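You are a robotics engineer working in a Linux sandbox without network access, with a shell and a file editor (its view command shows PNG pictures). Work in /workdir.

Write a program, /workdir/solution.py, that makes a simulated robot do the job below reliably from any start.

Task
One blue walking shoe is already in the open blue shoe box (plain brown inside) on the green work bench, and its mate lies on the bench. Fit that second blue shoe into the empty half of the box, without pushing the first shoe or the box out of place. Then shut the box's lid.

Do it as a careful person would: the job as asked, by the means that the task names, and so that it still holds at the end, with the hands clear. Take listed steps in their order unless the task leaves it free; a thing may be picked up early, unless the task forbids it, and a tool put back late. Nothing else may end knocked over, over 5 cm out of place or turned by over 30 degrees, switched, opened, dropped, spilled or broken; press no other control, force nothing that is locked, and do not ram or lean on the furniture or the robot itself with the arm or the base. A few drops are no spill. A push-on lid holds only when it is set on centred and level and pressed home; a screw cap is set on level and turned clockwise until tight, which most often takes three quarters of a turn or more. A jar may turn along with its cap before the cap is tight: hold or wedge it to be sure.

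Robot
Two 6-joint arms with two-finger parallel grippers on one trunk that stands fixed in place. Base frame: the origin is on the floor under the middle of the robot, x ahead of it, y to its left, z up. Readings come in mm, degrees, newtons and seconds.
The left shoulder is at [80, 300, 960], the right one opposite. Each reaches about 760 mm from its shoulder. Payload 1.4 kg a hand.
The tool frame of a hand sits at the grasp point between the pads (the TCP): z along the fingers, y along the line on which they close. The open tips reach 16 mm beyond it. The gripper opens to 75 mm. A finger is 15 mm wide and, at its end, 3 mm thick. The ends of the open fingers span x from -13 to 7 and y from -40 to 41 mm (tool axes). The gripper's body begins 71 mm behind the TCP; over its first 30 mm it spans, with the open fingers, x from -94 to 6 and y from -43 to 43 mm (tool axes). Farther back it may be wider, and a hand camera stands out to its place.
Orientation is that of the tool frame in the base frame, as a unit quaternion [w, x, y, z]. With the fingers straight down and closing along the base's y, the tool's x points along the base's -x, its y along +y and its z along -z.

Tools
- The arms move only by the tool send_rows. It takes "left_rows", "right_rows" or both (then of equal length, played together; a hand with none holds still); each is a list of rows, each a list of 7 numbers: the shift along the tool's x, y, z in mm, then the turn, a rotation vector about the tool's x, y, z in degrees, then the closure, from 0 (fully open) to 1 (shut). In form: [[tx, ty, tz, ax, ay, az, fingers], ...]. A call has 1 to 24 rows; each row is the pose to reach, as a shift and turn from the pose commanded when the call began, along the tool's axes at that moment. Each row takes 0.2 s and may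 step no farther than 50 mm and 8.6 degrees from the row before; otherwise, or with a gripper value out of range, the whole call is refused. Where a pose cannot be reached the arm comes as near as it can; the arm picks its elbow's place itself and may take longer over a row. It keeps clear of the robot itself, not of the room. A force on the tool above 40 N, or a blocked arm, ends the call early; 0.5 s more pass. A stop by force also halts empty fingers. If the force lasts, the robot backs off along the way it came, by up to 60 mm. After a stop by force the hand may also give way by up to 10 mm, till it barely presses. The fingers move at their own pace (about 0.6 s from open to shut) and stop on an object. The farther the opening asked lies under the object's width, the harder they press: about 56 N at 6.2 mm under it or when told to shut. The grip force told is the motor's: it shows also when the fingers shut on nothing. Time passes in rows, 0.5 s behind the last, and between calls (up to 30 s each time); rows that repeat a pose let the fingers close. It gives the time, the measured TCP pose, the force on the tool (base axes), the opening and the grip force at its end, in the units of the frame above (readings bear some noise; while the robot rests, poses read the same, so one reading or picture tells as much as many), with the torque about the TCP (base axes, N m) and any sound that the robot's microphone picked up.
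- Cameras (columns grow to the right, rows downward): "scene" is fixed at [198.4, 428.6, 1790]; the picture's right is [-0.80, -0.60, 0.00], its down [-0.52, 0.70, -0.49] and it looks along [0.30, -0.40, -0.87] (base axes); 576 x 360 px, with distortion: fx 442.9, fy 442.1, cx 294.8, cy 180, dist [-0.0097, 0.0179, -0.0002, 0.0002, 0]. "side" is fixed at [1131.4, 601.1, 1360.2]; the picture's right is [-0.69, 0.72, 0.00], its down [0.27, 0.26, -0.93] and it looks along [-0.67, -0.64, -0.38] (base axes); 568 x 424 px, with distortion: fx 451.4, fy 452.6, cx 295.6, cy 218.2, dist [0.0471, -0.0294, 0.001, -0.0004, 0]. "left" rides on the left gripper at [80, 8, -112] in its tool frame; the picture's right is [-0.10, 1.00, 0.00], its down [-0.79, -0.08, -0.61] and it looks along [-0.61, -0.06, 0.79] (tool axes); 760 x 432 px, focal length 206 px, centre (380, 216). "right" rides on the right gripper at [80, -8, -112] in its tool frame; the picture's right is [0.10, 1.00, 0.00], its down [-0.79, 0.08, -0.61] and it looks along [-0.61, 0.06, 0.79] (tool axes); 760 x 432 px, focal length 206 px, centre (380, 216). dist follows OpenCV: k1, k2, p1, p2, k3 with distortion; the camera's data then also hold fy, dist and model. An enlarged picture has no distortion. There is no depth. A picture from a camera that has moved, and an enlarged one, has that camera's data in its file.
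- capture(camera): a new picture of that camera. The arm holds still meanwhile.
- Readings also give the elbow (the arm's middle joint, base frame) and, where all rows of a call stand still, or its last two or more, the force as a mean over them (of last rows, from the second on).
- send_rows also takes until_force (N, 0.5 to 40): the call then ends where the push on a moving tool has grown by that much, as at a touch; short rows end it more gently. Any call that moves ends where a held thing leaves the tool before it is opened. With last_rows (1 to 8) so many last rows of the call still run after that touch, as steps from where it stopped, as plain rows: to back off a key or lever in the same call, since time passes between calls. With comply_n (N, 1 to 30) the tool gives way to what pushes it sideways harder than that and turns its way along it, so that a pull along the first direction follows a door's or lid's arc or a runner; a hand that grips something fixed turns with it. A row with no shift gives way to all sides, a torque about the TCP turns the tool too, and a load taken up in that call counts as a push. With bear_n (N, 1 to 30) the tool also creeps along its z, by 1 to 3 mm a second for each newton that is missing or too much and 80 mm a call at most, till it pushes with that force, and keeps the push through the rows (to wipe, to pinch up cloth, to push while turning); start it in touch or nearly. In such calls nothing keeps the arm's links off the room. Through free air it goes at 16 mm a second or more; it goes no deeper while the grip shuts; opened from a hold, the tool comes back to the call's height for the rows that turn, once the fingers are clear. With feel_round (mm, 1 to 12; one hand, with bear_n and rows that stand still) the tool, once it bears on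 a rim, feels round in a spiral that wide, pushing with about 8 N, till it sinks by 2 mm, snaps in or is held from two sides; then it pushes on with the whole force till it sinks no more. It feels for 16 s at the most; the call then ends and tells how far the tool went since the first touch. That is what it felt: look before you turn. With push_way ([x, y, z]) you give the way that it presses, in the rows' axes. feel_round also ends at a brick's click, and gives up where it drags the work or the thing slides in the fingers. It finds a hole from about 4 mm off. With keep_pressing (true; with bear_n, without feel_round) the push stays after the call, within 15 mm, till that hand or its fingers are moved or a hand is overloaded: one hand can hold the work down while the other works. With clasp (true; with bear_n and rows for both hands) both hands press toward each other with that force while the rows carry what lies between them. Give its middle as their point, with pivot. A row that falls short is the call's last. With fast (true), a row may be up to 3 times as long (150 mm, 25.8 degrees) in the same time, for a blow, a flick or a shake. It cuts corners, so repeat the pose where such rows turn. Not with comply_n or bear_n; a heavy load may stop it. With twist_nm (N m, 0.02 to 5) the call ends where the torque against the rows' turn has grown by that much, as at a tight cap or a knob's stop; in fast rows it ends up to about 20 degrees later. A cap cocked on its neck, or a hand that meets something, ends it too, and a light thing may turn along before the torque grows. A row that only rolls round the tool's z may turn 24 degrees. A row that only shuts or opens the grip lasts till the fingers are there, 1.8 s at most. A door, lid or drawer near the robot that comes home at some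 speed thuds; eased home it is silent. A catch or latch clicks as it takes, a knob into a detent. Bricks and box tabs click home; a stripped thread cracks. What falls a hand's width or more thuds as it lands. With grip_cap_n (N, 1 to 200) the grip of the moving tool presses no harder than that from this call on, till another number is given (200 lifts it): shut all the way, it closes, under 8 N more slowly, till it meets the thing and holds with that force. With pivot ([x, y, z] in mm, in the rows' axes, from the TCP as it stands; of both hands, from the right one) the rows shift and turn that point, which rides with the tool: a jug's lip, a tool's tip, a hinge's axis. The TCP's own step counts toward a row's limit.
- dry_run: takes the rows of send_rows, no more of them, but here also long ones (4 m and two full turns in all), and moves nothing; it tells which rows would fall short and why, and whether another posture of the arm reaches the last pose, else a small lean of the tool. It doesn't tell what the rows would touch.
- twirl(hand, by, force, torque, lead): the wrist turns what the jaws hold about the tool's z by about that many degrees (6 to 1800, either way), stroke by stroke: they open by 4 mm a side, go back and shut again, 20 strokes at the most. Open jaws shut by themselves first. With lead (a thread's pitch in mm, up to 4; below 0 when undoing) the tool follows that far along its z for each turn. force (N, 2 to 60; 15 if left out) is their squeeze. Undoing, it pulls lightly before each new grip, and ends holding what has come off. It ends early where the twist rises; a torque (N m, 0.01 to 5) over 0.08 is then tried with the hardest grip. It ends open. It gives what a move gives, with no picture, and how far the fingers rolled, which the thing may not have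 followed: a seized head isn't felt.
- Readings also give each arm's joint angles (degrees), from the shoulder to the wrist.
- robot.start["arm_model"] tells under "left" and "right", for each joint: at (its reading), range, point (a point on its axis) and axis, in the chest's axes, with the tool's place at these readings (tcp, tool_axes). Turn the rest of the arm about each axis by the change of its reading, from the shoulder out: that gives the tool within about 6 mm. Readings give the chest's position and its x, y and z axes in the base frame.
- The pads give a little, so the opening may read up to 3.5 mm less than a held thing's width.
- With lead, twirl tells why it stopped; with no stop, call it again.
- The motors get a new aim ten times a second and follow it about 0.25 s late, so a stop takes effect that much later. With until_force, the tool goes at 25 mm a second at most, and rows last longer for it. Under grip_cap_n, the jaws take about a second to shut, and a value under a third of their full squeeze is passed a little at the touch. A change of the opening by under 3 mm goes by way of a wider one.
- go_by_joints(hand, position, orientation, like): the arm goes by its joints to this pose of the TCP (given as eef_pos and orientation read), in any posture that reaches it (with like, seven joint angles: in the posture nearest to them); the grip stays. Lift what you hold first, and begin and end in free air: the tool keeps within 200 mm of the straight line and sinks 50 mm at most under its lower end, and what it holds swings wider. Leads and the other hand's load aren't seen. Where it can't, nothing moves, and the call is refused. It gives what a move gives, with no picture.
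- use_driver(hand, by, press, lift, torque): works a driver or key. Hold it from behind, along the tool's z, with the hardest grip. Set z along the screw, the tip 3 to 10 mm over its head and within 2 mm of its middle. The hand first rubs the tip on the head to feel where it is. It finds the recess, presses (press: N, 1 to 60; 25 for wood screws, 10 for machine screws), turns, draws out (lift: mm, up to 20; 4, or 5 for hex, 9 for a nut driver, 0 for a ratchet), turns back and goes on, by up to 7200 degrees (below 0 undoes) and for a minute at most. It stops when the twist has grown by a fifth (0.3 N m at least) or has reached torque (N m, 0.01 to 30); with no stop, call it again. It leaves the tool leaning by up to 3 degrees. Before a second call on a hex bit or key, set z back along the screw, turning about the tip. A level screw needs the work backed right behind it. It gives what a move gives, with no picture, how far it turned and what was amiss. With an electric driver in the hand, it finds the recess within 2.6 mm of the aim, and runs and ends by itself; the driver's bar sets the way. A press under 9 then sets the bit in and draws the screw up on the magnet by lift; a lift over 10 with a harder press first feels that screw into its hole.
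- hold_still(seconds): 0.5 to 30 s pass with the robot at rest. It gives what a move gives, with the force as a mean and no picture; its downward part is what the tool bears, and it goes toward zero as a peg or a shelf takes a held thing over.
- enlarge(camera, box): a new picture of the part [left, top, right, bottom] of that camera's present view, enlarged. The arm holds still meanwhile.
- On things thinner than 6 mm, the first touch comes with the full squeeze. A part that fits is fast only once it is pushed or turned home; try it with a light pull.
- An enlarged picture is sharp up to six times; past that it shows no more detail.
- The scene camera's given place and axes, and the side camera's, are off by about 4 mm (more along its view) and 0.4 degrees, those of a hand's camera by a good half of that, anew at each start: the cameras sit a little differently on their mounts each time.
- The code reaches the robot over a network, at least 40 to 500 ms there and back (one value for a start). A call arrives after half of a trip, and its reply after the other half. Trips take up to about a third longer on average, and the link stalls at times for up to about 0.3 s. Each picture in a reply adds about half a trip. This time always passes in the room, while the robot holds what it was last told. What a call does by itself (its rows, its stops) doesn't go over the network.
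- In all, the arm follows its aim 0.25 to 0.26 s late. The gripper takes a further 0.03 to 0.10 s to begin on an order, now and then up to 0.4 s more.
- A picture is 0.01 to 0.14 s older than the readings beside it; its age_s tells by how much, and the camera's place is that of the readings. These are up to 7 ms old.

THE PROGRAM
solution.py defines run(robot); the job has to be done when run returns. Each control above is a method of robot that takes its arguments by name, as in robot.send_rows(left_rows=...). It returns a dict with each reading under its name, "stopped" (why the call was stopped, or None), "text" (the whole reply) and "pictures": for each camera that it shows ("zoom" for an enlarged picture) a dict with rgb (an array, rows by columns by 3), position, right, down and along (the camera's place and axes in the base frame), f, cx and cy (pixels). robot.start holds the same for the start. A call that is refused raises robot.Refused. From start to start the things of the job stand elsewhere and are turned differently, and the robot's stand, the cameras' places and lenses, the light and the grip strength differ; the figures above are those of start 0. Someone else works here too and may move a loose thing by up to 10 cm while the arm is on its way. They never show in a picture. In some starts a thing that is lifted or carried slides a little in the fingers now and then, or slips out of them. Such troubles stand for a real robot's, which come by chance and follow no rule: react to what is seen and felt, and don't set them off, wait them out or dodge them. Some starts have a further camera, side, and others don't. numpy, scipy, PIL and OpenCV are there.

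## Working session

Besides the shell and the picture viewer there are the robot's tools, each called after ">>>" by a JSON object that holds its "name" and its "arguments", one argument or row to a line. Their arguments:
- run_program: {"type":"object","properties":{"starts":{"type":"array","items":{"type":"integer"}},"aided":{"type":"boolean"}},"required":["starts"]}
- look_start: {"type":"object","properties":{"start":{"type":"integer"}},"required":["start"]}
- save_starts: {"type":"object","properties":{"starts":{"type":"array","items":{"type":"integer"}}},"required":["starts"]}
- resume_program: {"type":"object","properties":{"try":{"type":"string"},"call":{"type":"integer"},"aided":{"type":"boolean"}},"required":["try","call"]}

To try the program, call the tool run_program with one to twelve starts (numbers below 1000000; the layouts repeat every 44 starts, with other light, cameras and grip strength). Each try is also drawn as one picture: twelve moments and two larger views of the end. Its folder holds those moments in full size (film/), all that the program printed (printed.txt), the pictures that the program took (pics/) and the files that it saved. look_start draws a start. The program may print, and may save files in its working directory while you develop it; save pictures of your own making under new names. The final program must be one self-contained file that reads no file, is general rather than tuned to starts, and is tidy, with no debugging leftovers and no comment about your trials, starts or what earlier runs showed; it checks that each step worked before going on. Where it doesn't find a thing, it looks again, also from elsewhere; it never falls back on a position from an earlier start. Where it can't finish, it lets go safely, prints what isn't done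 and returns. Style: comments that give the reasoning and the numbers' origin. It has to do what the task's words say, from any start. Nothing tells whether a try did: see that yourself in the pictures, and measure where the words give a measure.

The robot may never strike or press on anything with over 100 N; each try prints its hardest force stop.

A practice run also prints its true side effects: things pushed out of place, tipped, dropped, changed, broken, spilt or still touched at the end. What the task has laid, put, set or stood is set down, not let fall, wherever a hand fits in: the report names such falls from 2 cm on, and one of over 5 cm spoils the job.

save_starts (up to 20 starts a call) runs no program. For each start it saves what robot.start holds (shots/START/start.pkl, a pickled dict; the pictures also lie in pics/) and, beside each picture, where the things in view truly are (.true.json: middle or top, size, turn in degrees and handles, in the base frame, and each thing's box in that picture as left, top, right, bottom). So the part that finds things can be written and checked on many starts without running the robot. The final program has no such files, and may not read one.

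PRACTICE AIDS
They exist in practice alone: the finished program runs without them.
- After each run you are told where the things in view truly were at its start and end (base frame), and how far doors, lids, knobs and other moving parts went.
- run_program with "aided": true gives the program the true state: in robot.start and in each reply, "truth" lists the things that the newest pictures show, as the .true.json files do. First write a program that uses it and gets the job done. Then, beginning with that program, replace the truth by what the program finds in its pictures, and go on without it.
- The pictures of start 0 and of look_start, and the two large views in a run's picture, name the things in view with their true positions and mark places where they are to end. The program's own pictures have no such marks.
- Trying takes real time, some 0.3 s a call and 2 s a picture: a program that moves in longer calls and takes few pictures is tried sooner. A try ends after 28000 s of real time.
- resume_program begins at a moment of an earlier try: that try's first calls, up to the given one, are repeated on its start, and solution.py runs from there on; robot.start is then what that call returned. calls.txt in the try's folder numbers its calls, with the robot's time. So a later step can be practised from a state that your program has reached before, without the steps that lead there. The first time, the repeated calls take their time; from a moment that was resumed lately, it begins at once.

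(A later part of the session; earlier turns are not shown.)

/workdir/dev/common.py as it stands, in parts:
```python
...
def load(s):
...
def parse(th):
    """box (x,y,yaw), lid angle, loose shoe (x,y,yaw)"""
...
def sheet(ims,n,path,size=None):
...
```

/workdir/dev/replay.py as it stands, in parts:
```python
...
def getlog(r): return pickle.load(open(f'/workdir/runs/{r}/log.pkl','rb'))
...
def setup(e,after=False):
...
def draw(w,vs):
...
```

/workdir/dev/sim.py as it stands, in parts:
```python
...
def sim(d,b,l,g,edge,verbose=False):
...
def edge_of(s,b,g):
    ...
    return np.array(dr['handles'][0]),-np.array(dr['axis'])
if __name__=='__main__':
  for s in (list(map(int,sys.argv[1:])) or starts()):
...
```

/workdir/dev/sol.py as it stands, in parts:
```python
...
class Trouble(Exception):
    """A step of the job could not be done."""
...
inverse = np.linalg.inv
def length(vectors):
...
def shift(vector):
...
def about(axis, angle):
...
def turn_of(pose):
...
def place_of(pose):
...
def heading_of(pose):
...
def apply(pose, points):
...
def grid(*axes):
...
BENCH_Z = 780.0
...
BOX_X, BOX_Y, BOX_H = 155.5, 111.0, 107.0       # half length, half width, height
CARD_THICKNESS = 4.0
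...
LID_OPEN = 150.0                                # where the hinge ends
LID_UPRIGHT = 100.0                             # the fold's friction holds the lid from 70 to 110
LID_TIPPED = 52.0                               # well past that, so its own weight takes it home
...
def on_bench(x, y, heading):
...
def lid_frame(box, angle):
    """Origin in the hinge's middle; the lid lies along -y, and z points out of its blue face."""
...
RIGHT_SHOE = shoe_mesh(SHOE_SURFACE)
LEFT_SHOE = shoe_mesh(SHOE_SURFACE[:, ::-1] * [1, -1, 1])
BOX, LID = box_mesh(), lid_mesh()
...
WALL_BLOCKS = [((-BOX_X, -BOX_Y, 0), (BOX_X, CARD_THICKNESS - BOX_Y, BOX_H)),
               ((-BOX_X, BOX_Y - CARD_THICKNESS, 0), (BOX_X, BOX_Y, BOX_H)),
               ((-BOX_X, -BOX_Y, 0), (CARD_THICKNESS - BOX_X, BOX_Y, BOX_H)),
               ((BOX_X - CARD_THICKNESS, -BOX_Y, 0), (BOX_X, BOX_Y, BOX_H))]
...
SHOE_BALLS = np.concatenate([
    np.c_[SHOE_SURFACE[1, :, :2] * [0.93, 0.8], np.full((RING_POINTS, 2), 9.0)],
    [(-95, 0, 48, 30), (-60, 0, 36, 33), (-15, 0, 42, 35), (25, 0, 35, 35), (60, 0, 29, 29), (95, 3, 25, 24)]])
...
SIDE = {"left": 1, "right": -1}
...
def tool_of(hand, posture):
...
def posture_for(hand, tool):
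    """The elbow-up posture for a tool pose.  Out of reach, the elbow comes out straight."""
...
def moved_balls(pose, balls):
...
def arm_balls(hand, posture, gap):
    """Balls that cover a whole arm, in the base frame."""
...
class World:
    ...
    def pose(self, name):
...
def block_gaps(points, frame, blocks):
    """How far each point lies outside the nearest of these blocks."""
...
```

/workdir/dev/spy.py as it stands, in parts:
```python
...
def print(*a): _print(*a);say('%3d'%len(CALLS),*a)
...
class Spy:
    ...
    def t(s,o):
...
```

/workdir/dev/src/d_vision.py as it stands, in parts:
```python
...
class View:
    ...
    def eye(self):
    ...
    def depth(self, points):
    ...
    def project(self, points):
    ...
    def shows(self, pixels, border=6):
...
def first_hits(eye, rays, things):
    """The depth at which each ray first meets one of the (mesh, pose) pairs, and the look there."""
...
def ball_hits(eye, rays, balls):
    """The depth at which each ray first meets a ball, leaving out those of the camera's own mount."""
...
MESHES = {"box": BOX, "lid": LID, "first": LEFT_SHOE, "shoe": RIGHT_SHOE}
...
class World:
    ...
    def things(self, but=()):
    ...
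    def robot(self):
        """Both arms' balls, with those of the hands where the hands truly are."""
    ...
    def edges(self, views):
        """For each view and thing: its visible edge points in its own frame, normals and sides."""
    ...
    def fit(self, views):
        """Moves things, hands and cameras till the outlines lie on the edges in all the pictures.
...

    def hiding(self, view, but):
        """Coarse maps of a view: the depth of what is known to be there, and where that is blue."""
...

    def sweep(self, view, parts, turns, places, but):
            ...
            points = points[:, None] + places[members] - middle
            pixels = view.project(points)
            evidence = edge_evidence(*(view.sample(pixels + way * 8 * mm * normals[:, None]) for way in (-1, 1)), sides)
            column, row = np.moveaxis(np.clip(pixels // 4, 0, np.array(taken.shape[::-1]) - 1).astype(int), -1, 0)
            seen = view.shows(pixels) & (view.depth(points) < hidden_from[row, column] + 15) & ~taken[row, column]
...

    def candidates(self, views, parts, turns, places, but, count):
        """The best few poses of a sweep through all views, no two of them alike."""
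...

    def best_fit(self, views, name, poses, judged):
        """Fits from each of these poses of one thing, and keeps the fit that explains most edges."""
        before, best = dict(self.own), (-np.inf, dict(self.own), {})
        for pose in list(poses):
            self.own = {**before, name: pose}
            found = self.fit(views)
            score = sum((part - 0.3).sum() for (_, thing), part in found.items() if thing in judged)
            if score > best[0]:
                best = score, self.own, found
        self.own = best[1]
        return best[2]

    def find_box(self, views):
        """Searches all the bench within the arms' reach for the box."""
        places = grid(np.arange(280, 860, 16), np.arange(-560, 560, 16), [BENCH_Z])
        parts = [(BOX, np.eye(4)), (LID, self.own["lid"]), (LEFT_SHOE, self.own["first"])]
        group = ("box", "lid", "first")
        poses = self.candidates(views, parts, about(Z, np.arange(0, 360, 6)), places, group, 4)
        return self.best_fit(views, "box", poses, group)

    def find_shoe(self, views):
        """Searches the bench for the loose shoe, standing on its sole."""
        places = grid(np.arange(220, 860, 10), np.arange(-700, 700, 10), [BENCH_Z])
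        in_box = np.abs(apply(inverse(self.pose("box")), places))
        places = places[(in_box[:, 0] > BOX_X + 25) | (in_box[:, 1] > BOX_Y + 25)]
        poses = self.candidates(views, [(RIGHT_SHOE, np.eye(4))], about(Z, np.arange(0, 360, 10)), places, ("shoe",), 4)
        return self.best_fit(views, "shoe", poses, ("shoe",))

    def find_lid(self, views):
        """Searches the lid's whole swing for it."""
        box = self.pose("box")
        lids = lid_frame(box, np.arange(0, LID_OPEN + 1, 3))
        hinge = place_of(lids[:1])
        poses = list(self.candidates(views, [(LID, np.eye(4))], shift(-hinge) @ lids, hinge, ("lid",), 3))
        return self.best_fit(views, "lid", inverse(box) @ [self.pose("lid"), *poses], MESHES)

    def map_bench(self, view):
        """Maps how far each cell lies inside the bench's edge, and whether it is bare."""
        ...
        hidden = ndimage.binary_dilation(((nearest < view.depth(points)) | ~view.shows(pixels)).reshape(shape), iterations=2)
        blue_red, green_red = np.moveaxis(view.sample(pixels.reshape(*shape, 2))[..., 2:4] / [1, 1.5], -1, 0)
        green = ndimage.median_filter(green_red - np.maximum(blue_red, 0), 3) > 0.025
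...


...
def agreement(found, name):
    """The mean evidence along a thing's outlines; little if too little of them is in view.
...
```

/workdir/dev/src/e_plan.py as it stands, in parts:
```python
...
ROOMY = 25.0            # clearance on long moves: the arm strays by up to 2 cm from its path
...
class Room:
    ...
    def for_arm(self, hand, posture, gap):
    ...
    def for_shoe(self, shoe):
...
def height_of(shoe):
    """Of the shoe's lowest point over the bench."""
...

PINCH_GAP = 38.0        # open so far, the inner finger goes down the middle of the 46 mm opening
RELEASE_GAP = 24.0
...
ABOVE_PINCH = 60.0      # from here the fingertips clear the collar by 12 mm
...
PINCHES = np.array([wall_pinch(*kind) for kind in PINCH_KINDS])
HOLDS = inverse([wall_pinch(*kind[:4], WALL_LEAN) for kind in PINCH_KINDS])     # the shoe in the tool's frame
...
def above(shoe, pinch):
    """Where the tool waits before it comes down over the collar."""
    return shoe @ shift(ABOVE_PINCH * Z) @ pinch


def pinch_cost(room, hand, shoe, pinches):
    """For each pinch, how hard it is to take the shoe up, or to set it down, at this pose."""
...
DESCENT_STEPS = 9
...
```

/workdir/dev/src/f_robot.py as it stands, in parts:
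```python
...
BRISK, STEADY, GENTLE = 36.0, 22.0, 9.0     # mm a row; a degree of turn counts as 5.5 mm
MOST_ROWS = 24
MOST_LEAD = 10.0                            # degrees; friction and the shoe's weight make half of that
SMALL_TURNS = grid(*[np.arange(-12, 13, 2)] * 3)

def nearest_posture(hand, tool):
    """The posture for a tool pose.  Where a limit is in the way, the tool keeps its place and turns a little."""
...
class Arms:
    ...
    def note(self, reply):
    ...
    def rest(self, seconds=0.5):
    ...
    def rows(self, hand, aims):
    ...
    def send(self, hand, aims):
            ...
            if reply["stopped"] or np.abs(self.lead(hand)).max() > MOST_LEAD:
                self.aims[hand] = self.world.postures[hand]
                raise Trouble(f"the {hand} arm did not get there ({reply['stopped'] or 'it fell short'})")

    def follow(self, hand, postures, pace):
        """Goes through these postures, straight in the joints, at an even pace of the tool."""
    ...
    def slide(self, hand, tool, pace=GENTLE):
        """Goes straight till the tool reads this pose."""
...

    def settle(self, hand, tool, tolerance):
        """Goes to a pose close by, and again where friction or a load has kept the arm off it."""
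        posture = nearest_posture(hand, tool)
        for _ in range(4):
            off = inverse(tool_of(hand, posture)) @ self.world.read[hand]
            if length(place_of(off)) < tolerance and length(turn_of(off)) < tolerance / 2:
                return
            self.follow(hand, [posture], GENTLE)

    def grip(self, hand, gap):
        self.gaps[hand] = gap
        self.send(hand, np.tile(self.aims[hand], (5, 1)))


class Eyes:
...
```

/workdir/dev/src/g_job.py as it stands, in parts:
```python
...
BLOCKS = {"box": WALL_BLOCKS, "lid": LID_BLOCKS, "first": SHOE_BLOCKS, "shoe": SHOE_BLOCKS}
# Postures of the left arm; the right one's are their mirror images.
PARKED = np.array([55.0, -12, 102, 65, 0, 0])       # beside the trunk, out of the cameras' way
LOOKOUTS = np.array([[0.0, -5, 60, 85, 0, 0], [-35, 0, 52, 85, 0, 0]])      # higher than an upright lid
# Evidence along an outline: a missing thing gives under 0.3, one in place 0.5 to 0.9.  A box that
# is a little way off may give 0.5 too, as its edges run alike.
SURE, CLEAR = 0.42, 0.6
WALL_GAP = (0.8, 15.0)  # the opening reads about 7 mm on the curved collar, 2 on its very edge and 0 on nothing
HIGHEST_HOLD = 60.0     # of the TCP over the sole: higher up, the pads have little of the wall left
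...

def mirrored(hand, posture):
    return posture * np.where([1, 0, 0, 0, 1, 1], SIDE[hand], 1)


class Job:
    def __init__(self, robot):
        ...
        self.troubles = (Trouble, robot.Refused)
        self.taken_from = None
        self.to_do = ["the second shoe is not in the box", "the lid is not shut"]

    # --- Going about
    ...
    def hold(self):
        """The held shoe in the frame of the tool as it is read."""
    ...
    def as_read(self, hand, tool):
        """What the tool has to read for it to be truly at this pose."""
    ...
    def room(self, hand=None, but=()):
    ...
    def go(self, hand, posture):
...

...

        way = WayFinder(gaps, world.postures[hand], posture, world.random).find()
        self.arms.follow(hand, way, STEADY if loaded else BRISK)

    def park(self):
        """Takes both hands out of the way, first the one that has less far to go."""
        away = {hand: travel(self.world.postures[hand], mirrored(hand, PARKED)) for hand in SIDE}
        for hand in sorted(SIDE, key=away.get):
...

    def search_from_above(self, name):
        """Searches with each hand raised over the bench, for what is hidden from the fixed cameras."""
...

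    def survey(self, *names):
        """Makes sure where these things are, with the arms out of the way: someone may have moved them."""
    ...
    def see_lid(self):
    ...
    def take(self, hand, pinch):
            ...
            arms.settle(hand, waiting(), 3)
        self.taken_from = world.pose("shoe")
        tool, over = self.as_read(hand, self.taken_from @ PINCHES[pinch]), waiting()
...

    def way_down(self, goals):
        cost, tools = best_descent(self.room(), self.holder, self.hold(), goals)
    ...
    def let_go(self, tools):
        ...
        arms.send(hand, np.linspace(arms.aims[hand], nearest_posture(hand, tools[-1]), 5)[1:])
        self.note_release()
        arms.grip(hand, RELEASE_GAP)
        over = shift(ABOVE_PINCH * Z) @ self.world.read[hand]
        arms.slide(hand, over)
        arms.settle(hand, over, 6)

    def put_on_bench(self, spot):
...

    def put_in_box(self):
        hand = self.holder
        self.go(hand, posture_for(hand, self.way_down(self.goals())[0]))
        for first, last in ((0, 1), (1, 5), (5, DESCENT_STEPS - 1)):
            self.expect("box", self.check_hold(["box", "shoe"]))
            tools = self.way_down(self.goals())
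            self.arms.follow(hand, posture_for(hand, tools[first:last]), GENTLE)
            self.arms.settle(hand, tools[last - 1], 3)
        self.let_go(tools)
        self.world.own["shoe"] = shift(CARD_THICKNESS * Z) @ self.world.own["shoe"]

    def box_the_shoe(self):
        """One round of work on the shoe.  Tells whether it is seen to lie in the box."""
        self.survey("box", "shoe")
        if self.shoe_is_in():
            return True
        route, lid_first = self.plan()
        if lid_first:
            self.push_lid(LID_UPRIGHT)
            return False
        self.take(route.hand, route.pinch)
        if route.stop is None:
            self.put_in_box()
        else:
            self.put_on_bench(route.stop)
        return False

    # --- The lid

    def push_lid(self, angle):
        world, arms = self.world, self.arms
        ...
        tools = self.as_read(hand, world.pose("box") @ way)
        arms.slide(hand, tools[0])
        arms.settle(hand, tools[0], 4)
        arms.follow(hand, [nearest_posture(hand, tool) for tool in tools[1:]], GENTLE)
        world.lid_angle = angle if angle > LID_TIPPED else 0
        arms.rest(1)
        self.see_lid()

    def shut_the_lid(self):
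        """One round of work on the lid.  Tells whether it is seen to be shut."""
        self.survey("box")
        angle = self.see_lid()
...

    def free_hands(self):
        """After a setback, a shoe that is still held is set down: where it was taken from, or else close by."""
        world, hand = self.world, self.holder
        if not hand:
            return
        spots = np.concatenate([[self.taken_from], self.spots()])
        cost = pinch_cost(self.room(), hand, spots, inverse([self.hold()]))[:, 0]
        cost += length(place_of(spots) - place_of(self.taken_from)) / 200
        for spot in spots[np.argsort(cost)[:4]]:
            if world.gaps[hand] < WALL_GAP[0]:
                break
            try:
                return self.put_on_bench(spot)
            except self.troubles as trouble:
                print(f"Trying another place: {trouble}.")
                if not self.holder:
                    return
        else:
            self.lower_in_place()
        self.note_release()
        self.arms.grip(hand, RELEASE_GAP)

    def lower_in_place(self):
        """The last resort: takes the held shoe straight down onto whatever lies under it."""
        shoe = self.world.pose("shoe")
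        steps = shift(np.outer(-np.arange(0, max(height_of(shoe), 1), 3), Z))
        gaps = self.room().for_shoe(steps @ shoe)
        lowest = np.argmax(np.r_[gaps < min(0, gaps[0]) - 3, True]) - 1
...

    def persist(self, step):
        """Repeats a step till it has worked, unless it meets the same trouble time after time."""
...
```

```bash
cd /workdir/dev; export OMP_NUM_THREADS=1 OPENBLAS_NUM_THREADS=1; cut -c1-170 ../runs/011_start19/dbg.txt | head -32; python holds.py 011; python calls.py 011_start27 1 200 | awk '{print}' | sed -n '1,200p' | tail -14; grep Looking ../runs/011_start27/dbg.txt
```

```text
  3 look sc.bo=0.86/91
  6 look sc.sh=0.83/180
 11 look sc.bo=0.84/90 sc.sh=0.84/188
route inf None None None 342
route 1.3 right [ -1   0  25 -52   7] None 342
 17 look box[-0.2  5.1 -0.6] lid+0 shoe[ 1.4  0.5  0.  -0.7  0. ] sc.bo=0.84/88 sc.sh=0.89/85 ri.sh=0.65/125
 25 look box[-1.3  6.5  0.4] lid+1 shoe[ 3.3 -2.8 -0.   0.2  0. ] sc.bo=0.90/156 sc.sh=0.91/83
 29 look box[-1.2  7.5  0.5] lid+1 shoe[ 3.3 -1.6 -0.   0.   0. ] sc.bo=0.90/112 sc.sh=0.84/203
route 2.0 right [ -1   0  25 -52   7] None 694
 35 look box[1.1 3.1 0.2] lid+2 shoe[ 1.  -0.4 -0.   0.3  0. ] sc.bo=0.86/113 sc.sh=0.84/197 ri.bo=0.71/44 ri.sh=0.77/135
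 42 look box[-4.6 -1.4  0.5] lid+2 shoe[ 73.5 -41.   -0.   -3.8   0. ] sc.bo=0.89/112 sc.sh=0.14/179 ri.bo=0.62/39 ri.sh=0.05/159
 45 look box[-2.6 -0.2  0.7] lid+1 shoe[ 2.6 -3.  -0.  -0.7  0. ] sc.bo=0.91/109 sc.sh=0.86/199
 45 Looking again: the shoe is no longer where it was.
 49 look box[-1.4  3.8  0.5] lid+1 shoe[ 2.7 -0.9 -0.  -0.5  0. ] sc.bo=0.88/106 sc.sh=0.84/198
route 2.1 right [ -1   0  35 -52   7] None 1027
 55 look box[ 1.4 -1.6  0.8] lid+1 shoe[ 2.9 -2.8 -0.  -0.8  0. ] sc.bo=0.91/102 sc.sh=0.85/193 ri.sh=0.78/140
 61 look box[ 1.3 -4.6 -0.2] lid+1 shoe[-2.8 -2.5 -0.   0.1  0. ] sc.bo=0.91/87 sc.sh=0.84/166 ri.sh=0.81/148
 70 look box[ 1.9 -1.  -0.6] lid+1 shoe[-2.9  3.3  6.4  0.5 -0. ] sc.bo=0.87/102 sc.sh=0.85/138 ri.sh=0.76/119
 75 look box[ 2.5  6.4 -0.7] lid+1 shoe[ 2.3 -0.8  1.9  0.2 -0.4] sc.bo=0.88/143 sc.sh=0.57/37 ri.bo=0.80/62 ri.sh=0.72/116
 81 look box[ 3.1  7.3 -0.7] lid+1 shoe[ 3.3 -0.8  2.6  0.1  0.1] sc.bo=0.88/150 sc.sh=0.58/37 ri.bo=0.84/64 ri.sh=0.74/120
 87 look box[ 1.7  8.5 -0.7] lid+1 shoe[-0.4  1.2 -0.  -1.  -1. ] sc.bo=0.87/168 ri.bo=0.86/100 ri.sh=0.76/119
 98 look box[-0.2  8.1 -0.7] lid+1 shoe[-1.1 -0.3  0.  -1.1  0. ] sc.bo=0.88/170
101 look sc.sh=0.41/18
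107 look sc.bo=0.99/14 sc.sh=0.00/113 ri.bo=0.77/108 ri.sh=0.19/33
114 look sc.bo=0.91/65 sc.sh=0.03/176 le.bo=0.72/159 le.sh=0.49/10
121 look sc.bo=0.94/103 sc.sh=0.04/283 ri.bo=0.82/71
128 look sc.bo=0.89/68 sc.sh=0.06/301 le.bo=0.63/120
129 Looking again: the shoe is nowhere to be seen.
132 look sc.bo=0.88/168
135 look sc.sh=0.16/42
141 look sc.bo=0.91/132 sc.sh=0.01/72 ri.bo=0.75/105 ri.sh=0.14/22
148 look sc.bo=0.94/48 sc.sh=0.04/132 le.bo=0.68/157 le.sh=0.29/21
011_start11  |27@58s g7.2 [z43] [z44] [z44] [z43] @84s
011_start12  |26@55s g5.2 [z44] [z44] [z44] g4.7 [z45] @84s
011_start19  |66@109s g6.2 [z47] [z47] [z47] [z48] @147s
011_start21  |36@79s g5.8 [z47] [z48] [z49] [z48] @110s
011_start23  |45@116s g7.7 [z43] g7.3 [z42] [z42] [z41] [z42] [z41] [z40] [z43] [z43] [z41] @209s
011_start27  |53@113s g6.6 [z47] [z49] [z49] [z49] @154s
011_start28  |45@104s g6.6 [z46] [z49] @131s |84@176s g7.0 [z46] [z47] [z47] [z45] @225s
011_start30  |24@55s g7.0 [z45] [z46] @83s |66@120s g7.0 [z44] g6.7 [z44] [z44] [z44] @149s
63 r 8 q [ 47  53  45  38 -48  39] lead [ 0.5 -1.   0.3 -2.6 -1.   0.3] p [545  66 966] F [-4 -5 -4] 6.0 
67 r 8 q [ 47  59  47  36 -48  38] lead [ 0.4 -1.   0.2 -2.  -0.3  1.2] p [543  65 905] F [-10 -13  -3] 6.0 
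71 r 9 q [ 46  61  50  37 -41  44] lead [ 0.2 -0.7 -0.2 -1.9 -0.   1.1] p [532  69 852] F [-7 -7 -1] 6.0 
72 r 4 q [ 46  64  48  36 -40  44] lead [ 0.3 -0.4 -0.3 -1.7  0.1  0.7] p [536  68 837] F [-2 -1  0] 6.0 
73 r 4 q [ 46  64  47  37 -40  43] lead [ 0.1 -0.2  0.6 -0.4  0.1  0.2] p [536  67 836] F [-1  2  2] 6.0 
74 r 5 q [ 46  64  47  37 -40  43] lead [ 0.2 -0.2  0.8 -0.6  0.1  0.3] p [538  66 836] F [-4 -3  0] 24.1 
75 r 7 q [ 45  64  33  50 -40  43] lead [ 0.4 -0.5  1.8 -0.6  0.   0.3] p [540  66 899] F [-5 -6  0] 24.1 
77 r 12 q [-54 -13 103  64  -1   1] lead [-0.5  0.4  0.8 -0.   0.8 -1. ] p [ 217 -519 1041] F [ 2 -2  3] 24.1 
86 r 5 q [-54 -13 104  64  -1   1] lead [-0.7  0.7  0.3 -0.1  1.  -1.2] p [ 216 -517 1040] F [ 2 -2  3] 0.0 
87 r 15 q [-28  16 154 -63  66  43] lead [ 0.9  1.7  0.7 -3.3  0.4  1.9] p [ 398 -295  922] F [ 0 -1 -2] 0.0 
91 r 7 q [-19  24 147 -70  61  46] lead [ 0.6  2.  -0.5 -2.1  0.1  1.4] p [ 437 -258  916] F [-4  0  3] 0.0 
92 r 1 q [-19  25 145 -70  61  46] lead [ 0.5  1.5 -0.4 -1.  -0.   0.8] p [ 444 -261  916] F [-4  2  2] 0.0 
94 r 23 q [ 21  25 102 -27  50  49] lead [-0.1 -1.   1.3 -1.7  0.6  1.1] p [ 487   19 1047] F [7 3 0] 0.0 
99 r 21 q [-54 -13 102  64   0   2] lead [-0.8  0.2  0.9 -0.4  0.5 -1.3] p [ 222 -521 1046] F [-2  2 -4] 0.0 
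 30 Looking again: the right arm did not get there (it fell short).
 31 Looking again: the right arm did not get there (it fell short).
```

```bash
cd /workdir/dev; export OMP_NUM_THREADS=1 OPENBLAS_NUM_THREADS=1; cut -c1-170 ../runs/011_start27/dbg.txt | head -12;  python calls.py 011_start27 12 34 t | grep -v "joints allow a turn about the tool's z of: \[[-0-9., ]*\]\"\]$" | cut -c1-420
```

```text
  3 look box[ 7.   5.6 -0.9] lid+1 sc.bo=0.73/209
  6 look box[ 9.2  8.  -0.5] lid+1 shoe[-3.2  6.8  0.  -0.7  0. ] sc.sh=0.76/187
 11 look box[ 3.9  7.3 -0.9] lid+1 shoe[-19.2  14.5   0.    3.    0. ] sc.bo=0.73/208 sc.sh=0.06/205
 14 look sc.sh=0.78/216
route 4.9 right [ -1   0   0 -52  22] (array([380.,  40.]), 80) 896
route 4.6 right [ -1   0  15 -52  22] (array([ 430., -260.]), -40) 891
 20 look sc.sh=0.81/68 ri.bo=0.50/65 ri.sh=0.73/135
 24 look sc.sh=0.69/69 ri.bo=0.46/54 ri.sh=0.72/145
 30 Looking again: the right arm did not get there (it fell short).
 31 Looking again: the right arm did not get there (it fell short).
 35 look sc.bo=0.70/206 sc.sh=0.11/215
 38 look sc.sh=0.72/254
16 r 5 q [-55 -12 102  65   0   0] lead [-0.1 -0.3  0.3  0.3  0.1  0. ] p [ 218 -525 1042] F [ 2 -2  2] 38.0 
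17 r 16 q [-24  24  91  44  -6 -74] lead [ 0.   0.7 -0.3 -0.6 -0.3 -0.5] p [ 443 -534  925] F [-7  3 -2] 38.0 
21 r 6 q [-24  31  91  37  -5 -78] lead [-0.2  0.6 -0.3 -0.6  0.1 -0.4] p [ 466 -548  885] F [-3  2  0] 38.0 
25 r 1 q [-25  31  91  36  -5 -78] lead [-0.3 -0.2 -0.   0.2  0.4 -0.5] p [ 466 -551  884] F [ 3 -2  0] 38.0 
26 r 1 q [-25  31  91  37  -4 -78] lead [-0.2 -0.8  0.1  0.1  0.2 -0.3] p [ 462 -550  882] F [ 1  0 -2] 38.0 
27 r 1 q [-25  30  92  37  -5 -78] lead [-0.3 -0.9  0.1  0.1  0.1 -0.2] p [ 463 -549  886] F [ 0  0 -1] 38.0 
28 r 7 q [-25  32  96  23  -6 -78] lead [-0.1  2.9  1.4  2.5  1.8  0.4] p [ 481 -565  870] F [-4  1  9] 37.7 
29 r 6 q [-25  33  96  21  -7 -78] lead [0.2 5.5 3.  6.7 3.7 0.9] p [ 486 -569  866] F [-3  0 17] 37.4 
30 r 6 q [-25  33  96  22  -6 -78] lead [0. 0. 0. 0. 0. 0.] p [ 483 -568  861] F [-2  0 23] 37.0 
31 r 17 q [-52   9  86  83  -6   0] lead [0. 0. 0. 0. 0. 0.] p [ 215 -528 1017] F [ 2 -1 -1] 38.0 
32 r 4 q [-55 -13 101  66  -1   0] lead [-0.4  0.6  0.8 -0.8  1.1 -0.3] p [ 214 -522 1048] F [ 2 -2  3] 38.0 
```

```bash
cd /workdir/dev; export OMP_NUM_THREADS=1 OPENBLAS_NUM_THREADS=1; cat > tr.py <<'E'
from replay import *
L,C=getlog(sys.argv[1]);last={}
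for i,(n,k,c) in enumerate(C,1):
    if not int(sys.argv[2])<=i<=int(sys.argv[3]): continue
    o=['%s%s'%(t['name'][-3:],[round(x) for x in (*t['centre'],t['yaw'],t['tilt'])] if 'now' not in t else round(t['now'])) for t in sorted(c.get('truth',[]),key=lambda t:t['name']) if ('walking' in t['name'] or 'blue' in t['name']) and 'centre' in t]
    new=[x for x in o if x not in last];last.update({x:1 for x in o})
    if new: print(i,n[:4],' '.join(new).replace(', ',','))
E
python tr.py 011_start27 1 45; python calls.py 011_start27 1 12; python replay.py 011_start27 6 11 14 24 38
```

```text
1 capt box[606,35,833,174,0] lid150 hoe[426,-399,819,58,0] hoe[597,-17,823,174,0]
8 send hoe[468,-487,819,50,0]
28 send hoe[480,-499,831,50,21]
29 send hoe[485,-504,833,49,29]
30 send hoe[486,-504,833,49,29]
31 send hoe[416,-496,819,24,0]
7 l 10 q [ 54 -12 102  65   0   0] lead [ 0.7 -0.4  0.   0.4 -0.3  0.1] p [ 219  523 1041] F [2 5 4] 75.0 
8 r 11 q [-55 -12 102  65   0   0] lead [-0.1 -0.3  0.4  0.3  0.1  0.1] p [ 218 -525 1043] F [ 1 -1  0] 75.0 
```

View /tmp/v.png

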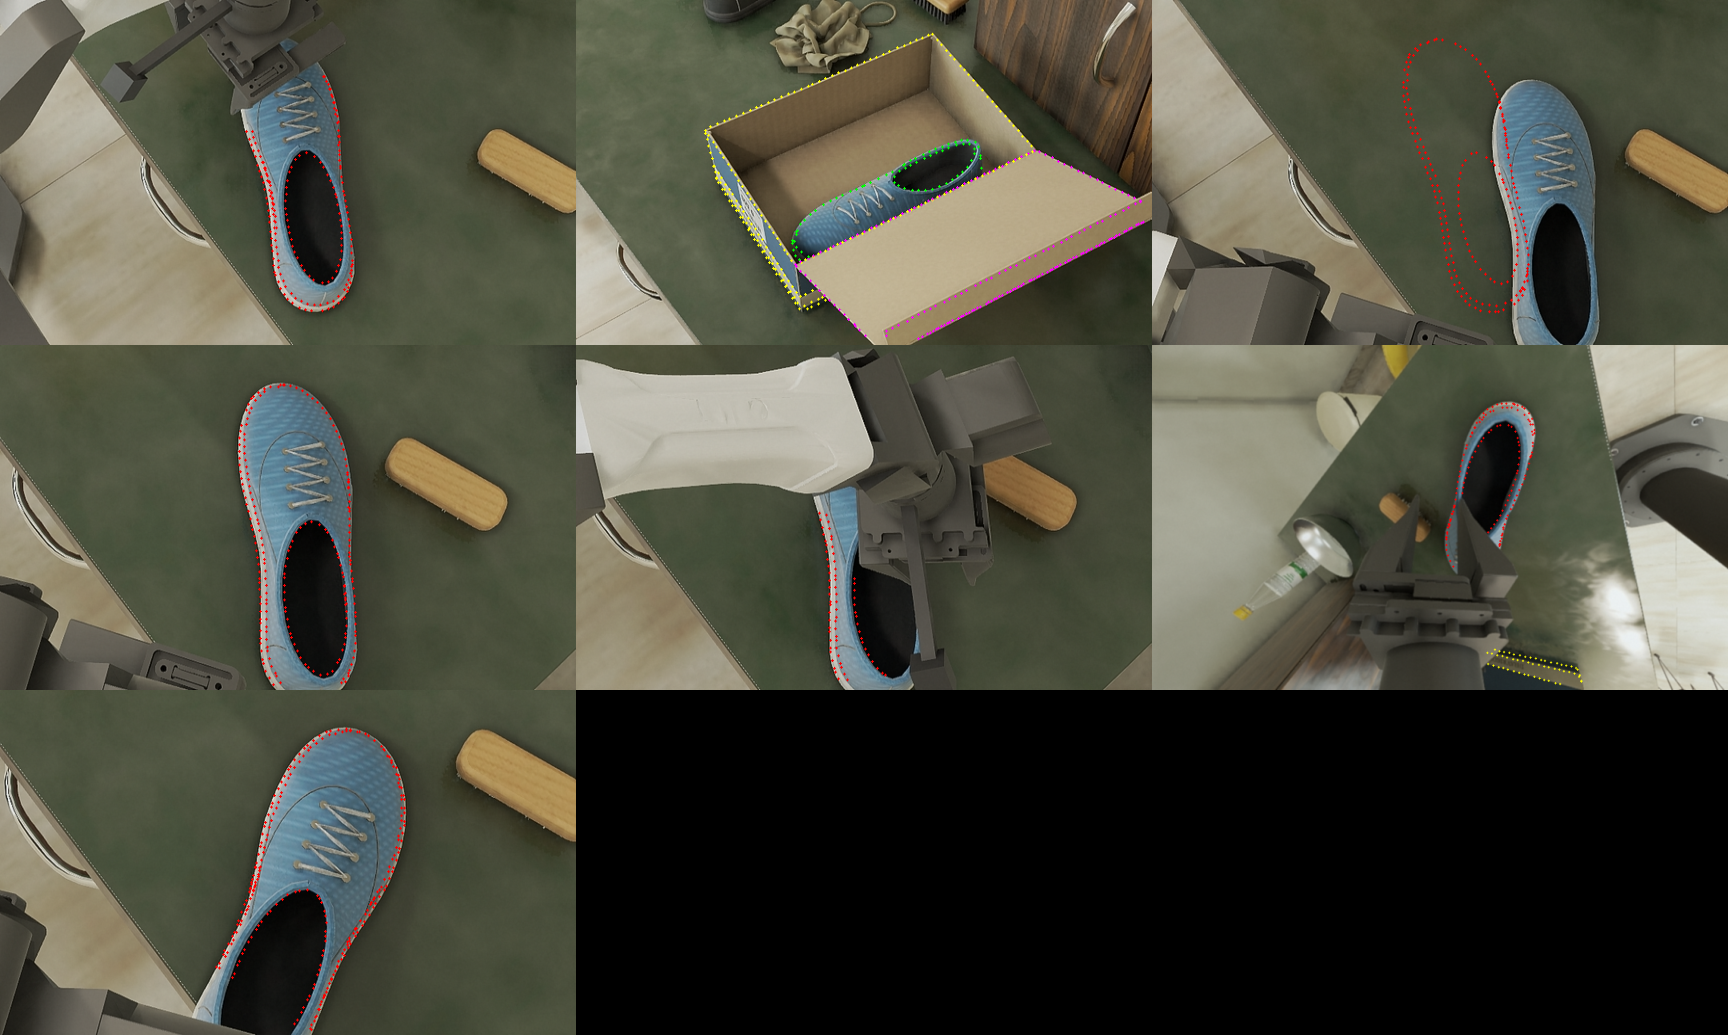

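```bash
cd /workdir/dev; export OMP_NUM_THREADS=1 OPENBLAS_NUM_THREADS=1; cat > x3.py <<'E'
from replay import *
L,C=getlog('011_start19');ims=[]
for c in (98,107,114,121,128):
    e=[e for e in L if e['call']==c][-1];w,vs=setup(e,True);ims+=draw(w,vs)[-1:];print(c,vs[-1].eye,vs[-1].pose[:3,2])
sheet(ims,3,'/tmp/v.png',(500,290))
for r in sorted(glob.glob('../runs/01*/log.pkl')):
    L,C=pickle.load(open(r,'rb'))
    for i,(n,k,o) in enumerate(C,1):
        if 'reach' in o['text']: print(r,i,[l for l in o['text'].split('\n') if 'reach' in l])
E
python x3.py | cut -c1-300
```

```text
98 [ 720.  -954.6 1638.1] [-0.2  0.7 -0.7]
107 [ 210.1 -305.  1244. ] [ 1.   0.1 -0.3]
114 [ 213.6  311.4 1244.5] [ 1.  -0.1 -0.3]
121 [ 202.8 -206.5 1250.5] [ 0.8  0.6 -0.2]
128 [ 208.   204.3 1256.8] [ 0.8 -0.6 -0.2]
```

View /tmp/v.png

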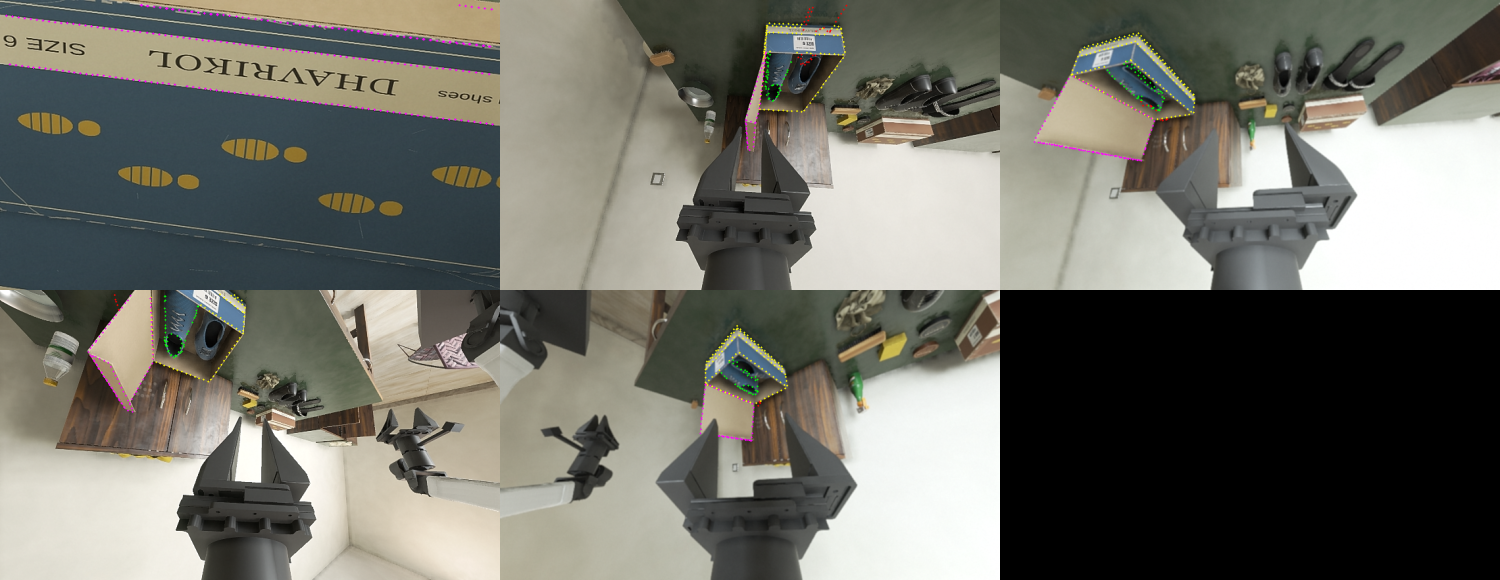

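```bash
cd /workdir/dev; export OMP_NUM_THREADS=1 OPENBLAS_NUM_THREADS=1; grep -h -o "[a-z]* hand out of reach[^'\"]*" -r ../runs/00*/printed.txt ../runs/00*/dbg.txt | head -3; cat > x3.py <<'E'
import glob,pickle
for r in sorted(glob.glob('../runs/00*/log.pkl')):
    try: L,C=pickle.load(open(r,'rb'))
    except Exception as e: continue
    for i,(n,k,o) in enumerate(C,1):
        if 'reach' in o['text']: print(r,i,[l for l in o['text'].split('\n') if 'reach' in l]);break
E
python x3.py | cut -c1-600
```

```text
../runs/008_start6/log.pkl 1 ["right hand out of reach, approached as far as the arm can: row 1 (row 1: the arm would meet the robot's body; short by 23.0 mm and 6.0 degrees)"]
```

```bash
cd /workdir/dev; export OMP_NUM_THREADS=1 OPENBLAS_NUM_THREADS=1; python - <<'E'
p='src/d_vision.py';s=open(p).read()
s=s.replace('''    def hiding(self, view, but):''','''    def in_sight(self, view, points, robot, but=()):
        """Which points a view shows, with the things and these balls of the robot in its way."""
        pixels = view.project(points)
        rays, depths = view.rays(pixels), view.depth(points)
        nearest = np.minimum(first_hits(view.eye, rays, self.things(but).values())[0], ball_hits(view.eye, rays, robot))
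        return view.shows(pixels) & (depths > 0) & (depths < nearest)

    def hiding(self, view, but):''')
a=s.index("        pixels = view.project(points)\n        rays = view.rays(pixels)\n        nearest");b=s.index("        blue_red, green_red = np.moveaxis(view.sample")
s=s[:a]+'''        hidden = ndimage.binary_dilation(~self.in_sight(view, points, self.robot()).reshape(shape), iterations=2)
        pixels = view.project(points)
'''+s[b:]
a=s.index("    def best_fit(");b=s.index("    def map_bench(")
s=s[:a]+'''    def best_fit(self, views, name, poses, judged):
        """Fits from each of these poses of a thing, and from its last, and keeps the fit that explains most edges."""
        before, best = dict(self.own), (-np.inf, dict(self.own), {})
        for pose in list(poses) + ([before[name]] if name in before else []):
            self.own = {**before, name: pose}
            found = self.fit(views)
            score = sum((part - 0.3).sum() for (_, thing), part in found.items() if thing in judged)
            if score > best[0]:
                best = score, self.own, found
        self.own = best[1]
        return best[2]

    def find_box(self, views):
        """Searches all the bench within the arms' reach for the box."""
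        places = grid(np.arange(280, 860, 16), np.arange(-560, 560, 16), [BENCH_Z])
        parts = [(BOX, np.eye(4)), (LID, self.own["lid"]), (LEFT_SHOE, self.own["first"])]
        group = ("box", "lid", "first")
        poses = self.candidates(views, parts, about(Z, np.arange(0, 360, 6)), places, group, 4)
        return self.best_fit(views, "box", poses, group)

    def find_shoe(self, views):
        """Searches the bench and the box's empty half for the loose shoe, standing on its sole."""
        places = grid(np.arange(220, 860, 10), np.arange(-700, 700, 10), [BENCH_Z])
        x, y, _ = apply(inverse(self.pose("box")), places).T
        places = places[(np.abs(x) > BOX_X + 25) | (np.abs(y) > BOX_Y + 25) | (np.hypot(x, y + BOX_Y / 2) < 30)]
        poses = self.candidates(views, [(RIGHT_SHOE, np.eye(4))], about(Z, np.arange(0, 360, 10)), places, ["shoe"], 4)
        return self.best_fit(views, "shoe", poses, ["shoe"])

    def find_lid(self, views):
        """Searches the lid's whole swing for it."""
        box = self.pose("box")
        lids = lid_frame(box, np.arange(0, LID_OPEN + 1, 3))
        hinge = place_of(lids[:1])
        poses = self.candidates(views, [(LID, np.eye(4))], shift(-hinge) @ lids, hinge, ["lid"], 3)
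        return self.best_fit(views, "lid", [inverse(box) @ pose for pose in poses], MESHES)

'''+s[b:]
open(p,'w').write(s)

p='src/e_plan.py';s=open(p).read()
s=s.replace("PINCH_GAP = 38.0        # open so far, the inner finger goes down the middle of the 46 mm opening","PINCH_GAP = 42.0        # open so far, the inner finger goes down the middle of the 46 mm opening")
s=s.replace('''    """Where the tool waits before it comes down over the collar."""
    return shoe @ shift(ABOVE_PINCH * Z) @ pinch
''','''    """Where the tool waits before it comes down over the collar, in the plane of its pads."""
    across = pinch[..., :3, 1]
    upward = Z - across * across[..., 2:]
    return shoe @ shift(ABOVE_PINCH * upward / upward[..., 2:]) @ pinch
''')
open(p,'w').write(s)

p='src/f_robot.py';s=open(p).read()
s=s.replace('''                self.aims[hand] = self.world.postures[hand]
                raise Trouble(f"the {hand} arm did not get there ({reply['stopped'] or 'it fell short'})")
''','''                self.give_in(hand, reply)

    def give_in(self, hand, reply):
        """Aims the arm at where it is.  The robot does so by itself, unless the arm was softly held back."""
        posture = self.world.postures[hand]
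        if not reply["stopped"] and "out of reach" not in reply["text"]:
            self.note(self.robot.send_rows(**self.rows(hand, np.linspace(self.aims[hand], posture, MOST_ROWS))))
        self.aims[hand] = posture
        raise Trouble(f"the {hand} arm did not get there ({reply['stopped'] or 'it fell short'})")
''')
a=s.index("    def settle(");b=s.index("    def grip(")
s=s[:a]+'''    def settle(self, hand, tool, tolerance):
        """Goes straight to a pose, and again where friction or a load has kept the arm off it."""
        tool, before = tool_of(hand, nearest_posture(hand, tool)), np.inf
        for _ in range(4):
            off = inverse(tool) @ self.world.read[hand]
            distance = length(place_of(off))
            if distance < tolerance and length(turn_of(off)) < tolerance / 2:
                return
            if distance > max(MOST_FRICTION, before / 2):
                raise Trouble(f"something is in the {hand} hand's way")
            self.slide(hand, tool)
            before = distance

'''+s[b:]
s=s.replace("SMALL_TURNS =","MOST_FRICTION = 16.0                        # mm; friction alone keeps the tool off by half of that\nSMALL_TURNS =",1)
open(p,'w').write(s)

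p='src/g_job.py';s=open(p).read()
s=s.replace('''# Postures of the left arm; the right one's are their mirror images.
PARKED = np.array([55.0, -12, 102, 65, 0, 0])       # beside the trunk, out of the cameras' way
LOOKOUTS = np.array([[0.0, -5, 60, 85, 0, 0], [-35, 0, 52, 85, 0, 0]])      # higher than an upright lid
''','''# Postures beside the trunk, out of the cameras' way, and postures for a hand to look over the bench.
PARKED = {hand: np.array([55.0 * side, -12, 102, 65, 0, 0]) for hand, side in SIDE.items()}
LOOKOUTS = grid(range(-60, 61, 20), (-10, 5, 20), (50, 65, 80), (80,), (-25, 0, 25), range(-100, 101, 50))
OVER_OPEN_LID = 1060.0      # a TCP this high clears the box even if the box has not been found yet
''')
a=s.index("def mirrored(");b=s.index("class Job:")
s=s[:a]+s[b:]
s=s.replace("mirrored(hand, PARKED)","PARKED[hand]")
a=s.index("    def search_from_above(");b=s.index("    def survey(")
s=s[:a]+'''    def lookouts(self, points):
        """Each hand with each lookout that it can take, and how well it sees these points from there."""
        for hand in SIDE:
            view, gap, tools = self.eyes.at_start[hand], self.world.gaps[hand], tool_of(hand, LOOKOUTS)
            free = (self.room(hand).for_arm(hand, LOOKOUTS, gap) > 2 * ROOMY) & (tools[:, 2, 3] > OVER_OPEN_LID)
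            for posture, tool in zip(LOOKOUTS[free], tools[free]):
                view.pose = tool @ view.mount
                seen = self.world.in_sight(view, points, arm_balls(hand, posture, gap), ["shoe", "first"])
                whole = view.shows(view.project(points), 50)
                yield hand, posture, seen * whole / length(points - view.eye)

    def search_from_above(self, name):
        """Searches with the hands' cameras: first where the thing last was, and what was out of sight so far."""
        world = self.world
        points = grid(range(300, 800, 50), range(-600, 601, 50), [BENCH_Z + 50])
        worth = 1 + 20.0 * (length(points - place_of(world.own.get(name, np.eye(4)))) < 130)
        for camera in self.eyes.fixed:
            worth[world.in_sight(self.eyes.at_start[camera], points, world.robot(), ["shoe"])] /= 5
        for _ in range(3):
            hand, posture, sight = max(self.lookouts(points), key=lambda lookout: lookout[2] @ worth)
            self.go(hand, posture)
            self.arms.rest()
            seen = self.search(name, hand)
            self.park()
            if seen:
                return
            worth[sight > 0] /= 10
        raise Trouble(f"the {name} is nowhere to be seen")

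'''+s[b:]
s=s.replace('''        self.taken_from = None
''','''        self.taken_from = None
        self.way_out = None         # for a hand close to the work: a pose to which it can go back straight
''')
s=s.replace('''        self.arms.follow(hand, way, STEADY''','''        self.way_out = None
        self.arms.follow(hand, way, STEADY''')
a=s.index("        self.taken_from = world.pose(\"shoe\")");b=s.index("    def way_down(")
s=s[:a]+'''        self.taken_from, self.way_out = world.pose("shoe"), (hand, waiting())
        tool = self.as_read(hand, self.taken_from @ PINCHES[pinch])
        arms.settle(hand, tool, 3)
        arms.grip(hand, 0)
        if not WALL_GAP[0] < world.gaps[hand] < WALL_GAP[1]:
            arms.grip(hand, PINCH_GAP)
            raise Trouble("the fingers missed the collar")
        world.carrier["shoe"], world.own["shoe"], self.way_out = hand, HOLDS[pinch], None
        self.lift(hand, tool)
        self.check_hold(["shoe"])
        if inverse(world.own["shoe"])[2, 3] > HIGHEST_HOLD:
            raise Trouble("the shoe has slid to the fingers' ends")

    def lift(self, hand, tool):
        """Goes straight up from a pose.  The load has just changed, so the first move ends well off."""
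        self.arms.slide(hand, shift(ABOVE_PINCH * Z) @ tool)
        self.arms.settle(hand, shift(ABOVE_PINCH * Z) @ tool, 7)

    def still_held(self):
        if self.holder and self.world.gaps[self.holder] < WALL_GAP[0]:
            self.note_release()
        return self.holder is not None

    def check_hold(self, *groups):
        """Sees how the shoe sits in the fingers: it turns as it is taken up, and it may slide."""
        found = self.look(*groups, hand=self.holder)
        if not self.still_held():
            raise Trouble("the shoe slipped out of the fingers")
        return found

'''+s[b:]
s=s.replace('''        over = shift(ABOVE_PINCH * Z) @ self.world.read[hand]
        arms.slide(hand, over)
        arms.settle(hand, over, 6)
''','''        self.lift(hand, self.world.read[hand])
''')
s=s.replace('''        self.note_release()
        arms.grip(hand, RELEASE_GAP)
''','''        self.note_release()
        self.way_out = None
        arms.grip(hand, RELEASE_GAP)
''')
a=s.index("    def put_in_box(");b=s.index("    # --- The lid")
s=s[:a]+'''    def put_in_box(self):
        """Lowers the shoe in stages, with a look before each.  Tells whether it is then seen to lie in the box."""
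        hand = self.holder
        self.go(hand, posture_for(hand, self.way_down(self.goals())[0]))
        for first, last in ((0, 1), (1, 5), (5, DESCENT_STEPS - 1)):
            self.expect("box", self.check_hold(["box", "shoe"]))
            tools = self.way_down(self.goals())
            self.way_out = hand, tools[0]
            self.arms.follow(hand, posture_for(hand, tools[first:last]), GENTLE)
            self.arms.settle(hand, tools[last - 1], 3)
        self.let_go(tools)
        self.world.own["shoe"] = shift(CARD_THICKNESS * Z) @ self.world.own["shoe"]
        return agreement(self.look(["box"], hand=hand), "shoe") > CLEAR and self.shoe_is_in()

    def box_the_shoe(self):
        """One round of work on the shoe.  Tells whether it is seen to lie in the box."""
        self.survey("box", "shoe")
        if self.shoe_is_in():
            return True
        route, lid_first = self.plan()
        if lid_first:
            self.push_lid(LID_UPRIGHT)
            return False
        self.take(route.hand, route.pinch)
        if route.stop is None:
            return self.put_in_box()
        self.put_on_bench(route.stop)
        return False

'''+s[b:]
a=s.index("        arms.slide(hand, tools[0])\n");b=s.index("    def shut_the_lid(")
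s=s[:a]+'''        try:
            arms.settle(hand, tools[0], 4)
            arms.follow(hand, [nearest_posture(hand, tool) for tool in tools[1:]], GENTLE)
            world.lid_angle = angle if angle > LID_TIPPED else 0
        finally:
            arms.rest(1)
            self.see_lid()

'''+s[b:]
a=s.index("    def free_hands(");b=s.index("    def persist(")
s=s[:a]+'''    def free_hands(self):
        """After a setback, the hand draws back from the work and sets down a shoe that it still holds."""
        with contextlib.suppress(*self.troubles):
            if self.way_out:
                self.arms.slide(*self.way_out)
        self.way_out = None
        if not self.still_held():
            return
        spots = np.concatenate([[on_bench(*place_of(self.taken_from)[:2], heading_of(self.taken_from))], self.spots()])
        cost = pinch_cost(self.room(), self.holder, spots, inverse([self.hold()]))[:, 0]
        cost += length(place_of(spots) - place_of(self.taken_from)) / 200
        for spot in spots[np.argsort(cost)[:4]]:
            with contextlib.suppress(*self.troubles):
                self.put_on_bench(spot)
            if not self.still_held():
                return
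        self.put_straight_down()

    def put_straight_down(self):
        """The last resort: lowers the held shoe onto whatever lies under it, and lets go."""
        hand, shoe = self.holder, self.world.pose("shoe")
        steps = shift(np.outer(-np.arange(0, max(height_of(shoe), 1), 3), Z))
        gaps = self.room().for_shoe(steps @ shoe)
        lowest = np.argmax(np.r_[gaps < min(0, gaps[0]) - 3, True]) - 1
        self.let_go(steps[[max(lowest - 5, 0), lowest]] @ self.world.read[hand])

'''+s[b:]
open(p,'w').write(s)
E
cp src/g_job.py /tmp/g.py; sh build.sh noside; (python sim.py $(seq 0 15) > /tmp/a.txt &  python sim.py $(seq 16 31) > /tmp/b.txt; wait); cat /tmp/a.txt /tmp/b.txt | grep -v "^[0-9]* r[^ ]* box d OK"
```

```text
0 d r[1,180,25,-58,22] bench l[-1,0,45,-72,7] box {m22 L36@2} d OK top 367 32s
2 r[1,180,15,-38,7] bench r[-1,0,45,-72,7] box {m22 L43@9} d OK top 278 36s
4 d r[1,180,15,-38,7] box {m22 L39@9} d OK top 360 30s
6 {m12 8@2} r[-1,0,45,-72,7] bench l[-1,0,35,-72,7] box d OK top 236 34s
13 r[1,180,43,-58,7] box d {m22 34@2} OK top 156 15s
17 d r[1,180,15,-58,7] bench l[1,180,43,-38,7] box {m22 L39@9} d OK top 333 49s
19 d r[-1,0,25,-52,7] box {m12 L36@2} d OK top 335 25s
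20 d r[1,180,35,-38,7] box {m22 L35@9} d OK top 359 24s
21 r[1,0,25,-52,7] bench l[1,0,35,-72,7] box d OK top 155 18s
23 r[1,180,35,-58,7] box {m22 L40@9} d OK top 274 19s
27 r[-1,0,45,-72,7] box {m22 L44@9} d OK top 280 19s
28 d r[1,180,43,-58,7] bench l[-1,0,45,-72,7] box {m22 L39@9} d OK top 330 29s
30 r[-1,180,43,-38,7] bench l[-1,0,45,-72,7] box {m22 L42@8} d OK top 224 44s
```

```bash
cd /workdir/dev; export OMP_NUM_THREADS=1 OPENBLAS_NUM_THREADS=1; cat > mc.py <<'E'
"""Kinematic test with the shoe moved by 6-10 cm: mc.py seed0 seed1"""
from sim import *
def case(k):
    rng=np.random.default_rng(k);s=k%32
    d,th=load(s);b,l,g=parse(th);e=edge_of(s,b,g);box=on_bench(*b)
    while True:
        a=rng.uniform(0,6.283);r=rng.uniform(60,100);h=g+[r*np.cos(a),r*np.sin(a),rng.uniform(-15,15)]
        B=moved_balls(on_bench(*h),SHOE_BALLS)
        if (block_gaps(B[:,:3],box,WALL_BLOCKS)-B[:,3]).min()>8 and (np.r_[h[:2],0]-e[0])@e[1]>60 and B[:,0].max()<820: return d,b,l,h,e
if __name__=='__main__':
    ks=range(int(sys.argv[1]),int(sys.argv[2])) if len(sys.argv)==3 else map(int,sys.argv[1].split(','))
    for k in ks:
        c=case(k);print(k,k%32,c[1],c[3],sim(*c),flush=True)
E
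mkdir -p /tmp/mc1; cp *.py /tmp/mc1/; cd /tmp/mc1; nohup python mc.py 0 64 > a.txt 2>&1 & cd /tmp/mc1; nohup python mc.py 64 128 > b.txt 2>&1 &
sleep 1; echo started
```

```text
started
```

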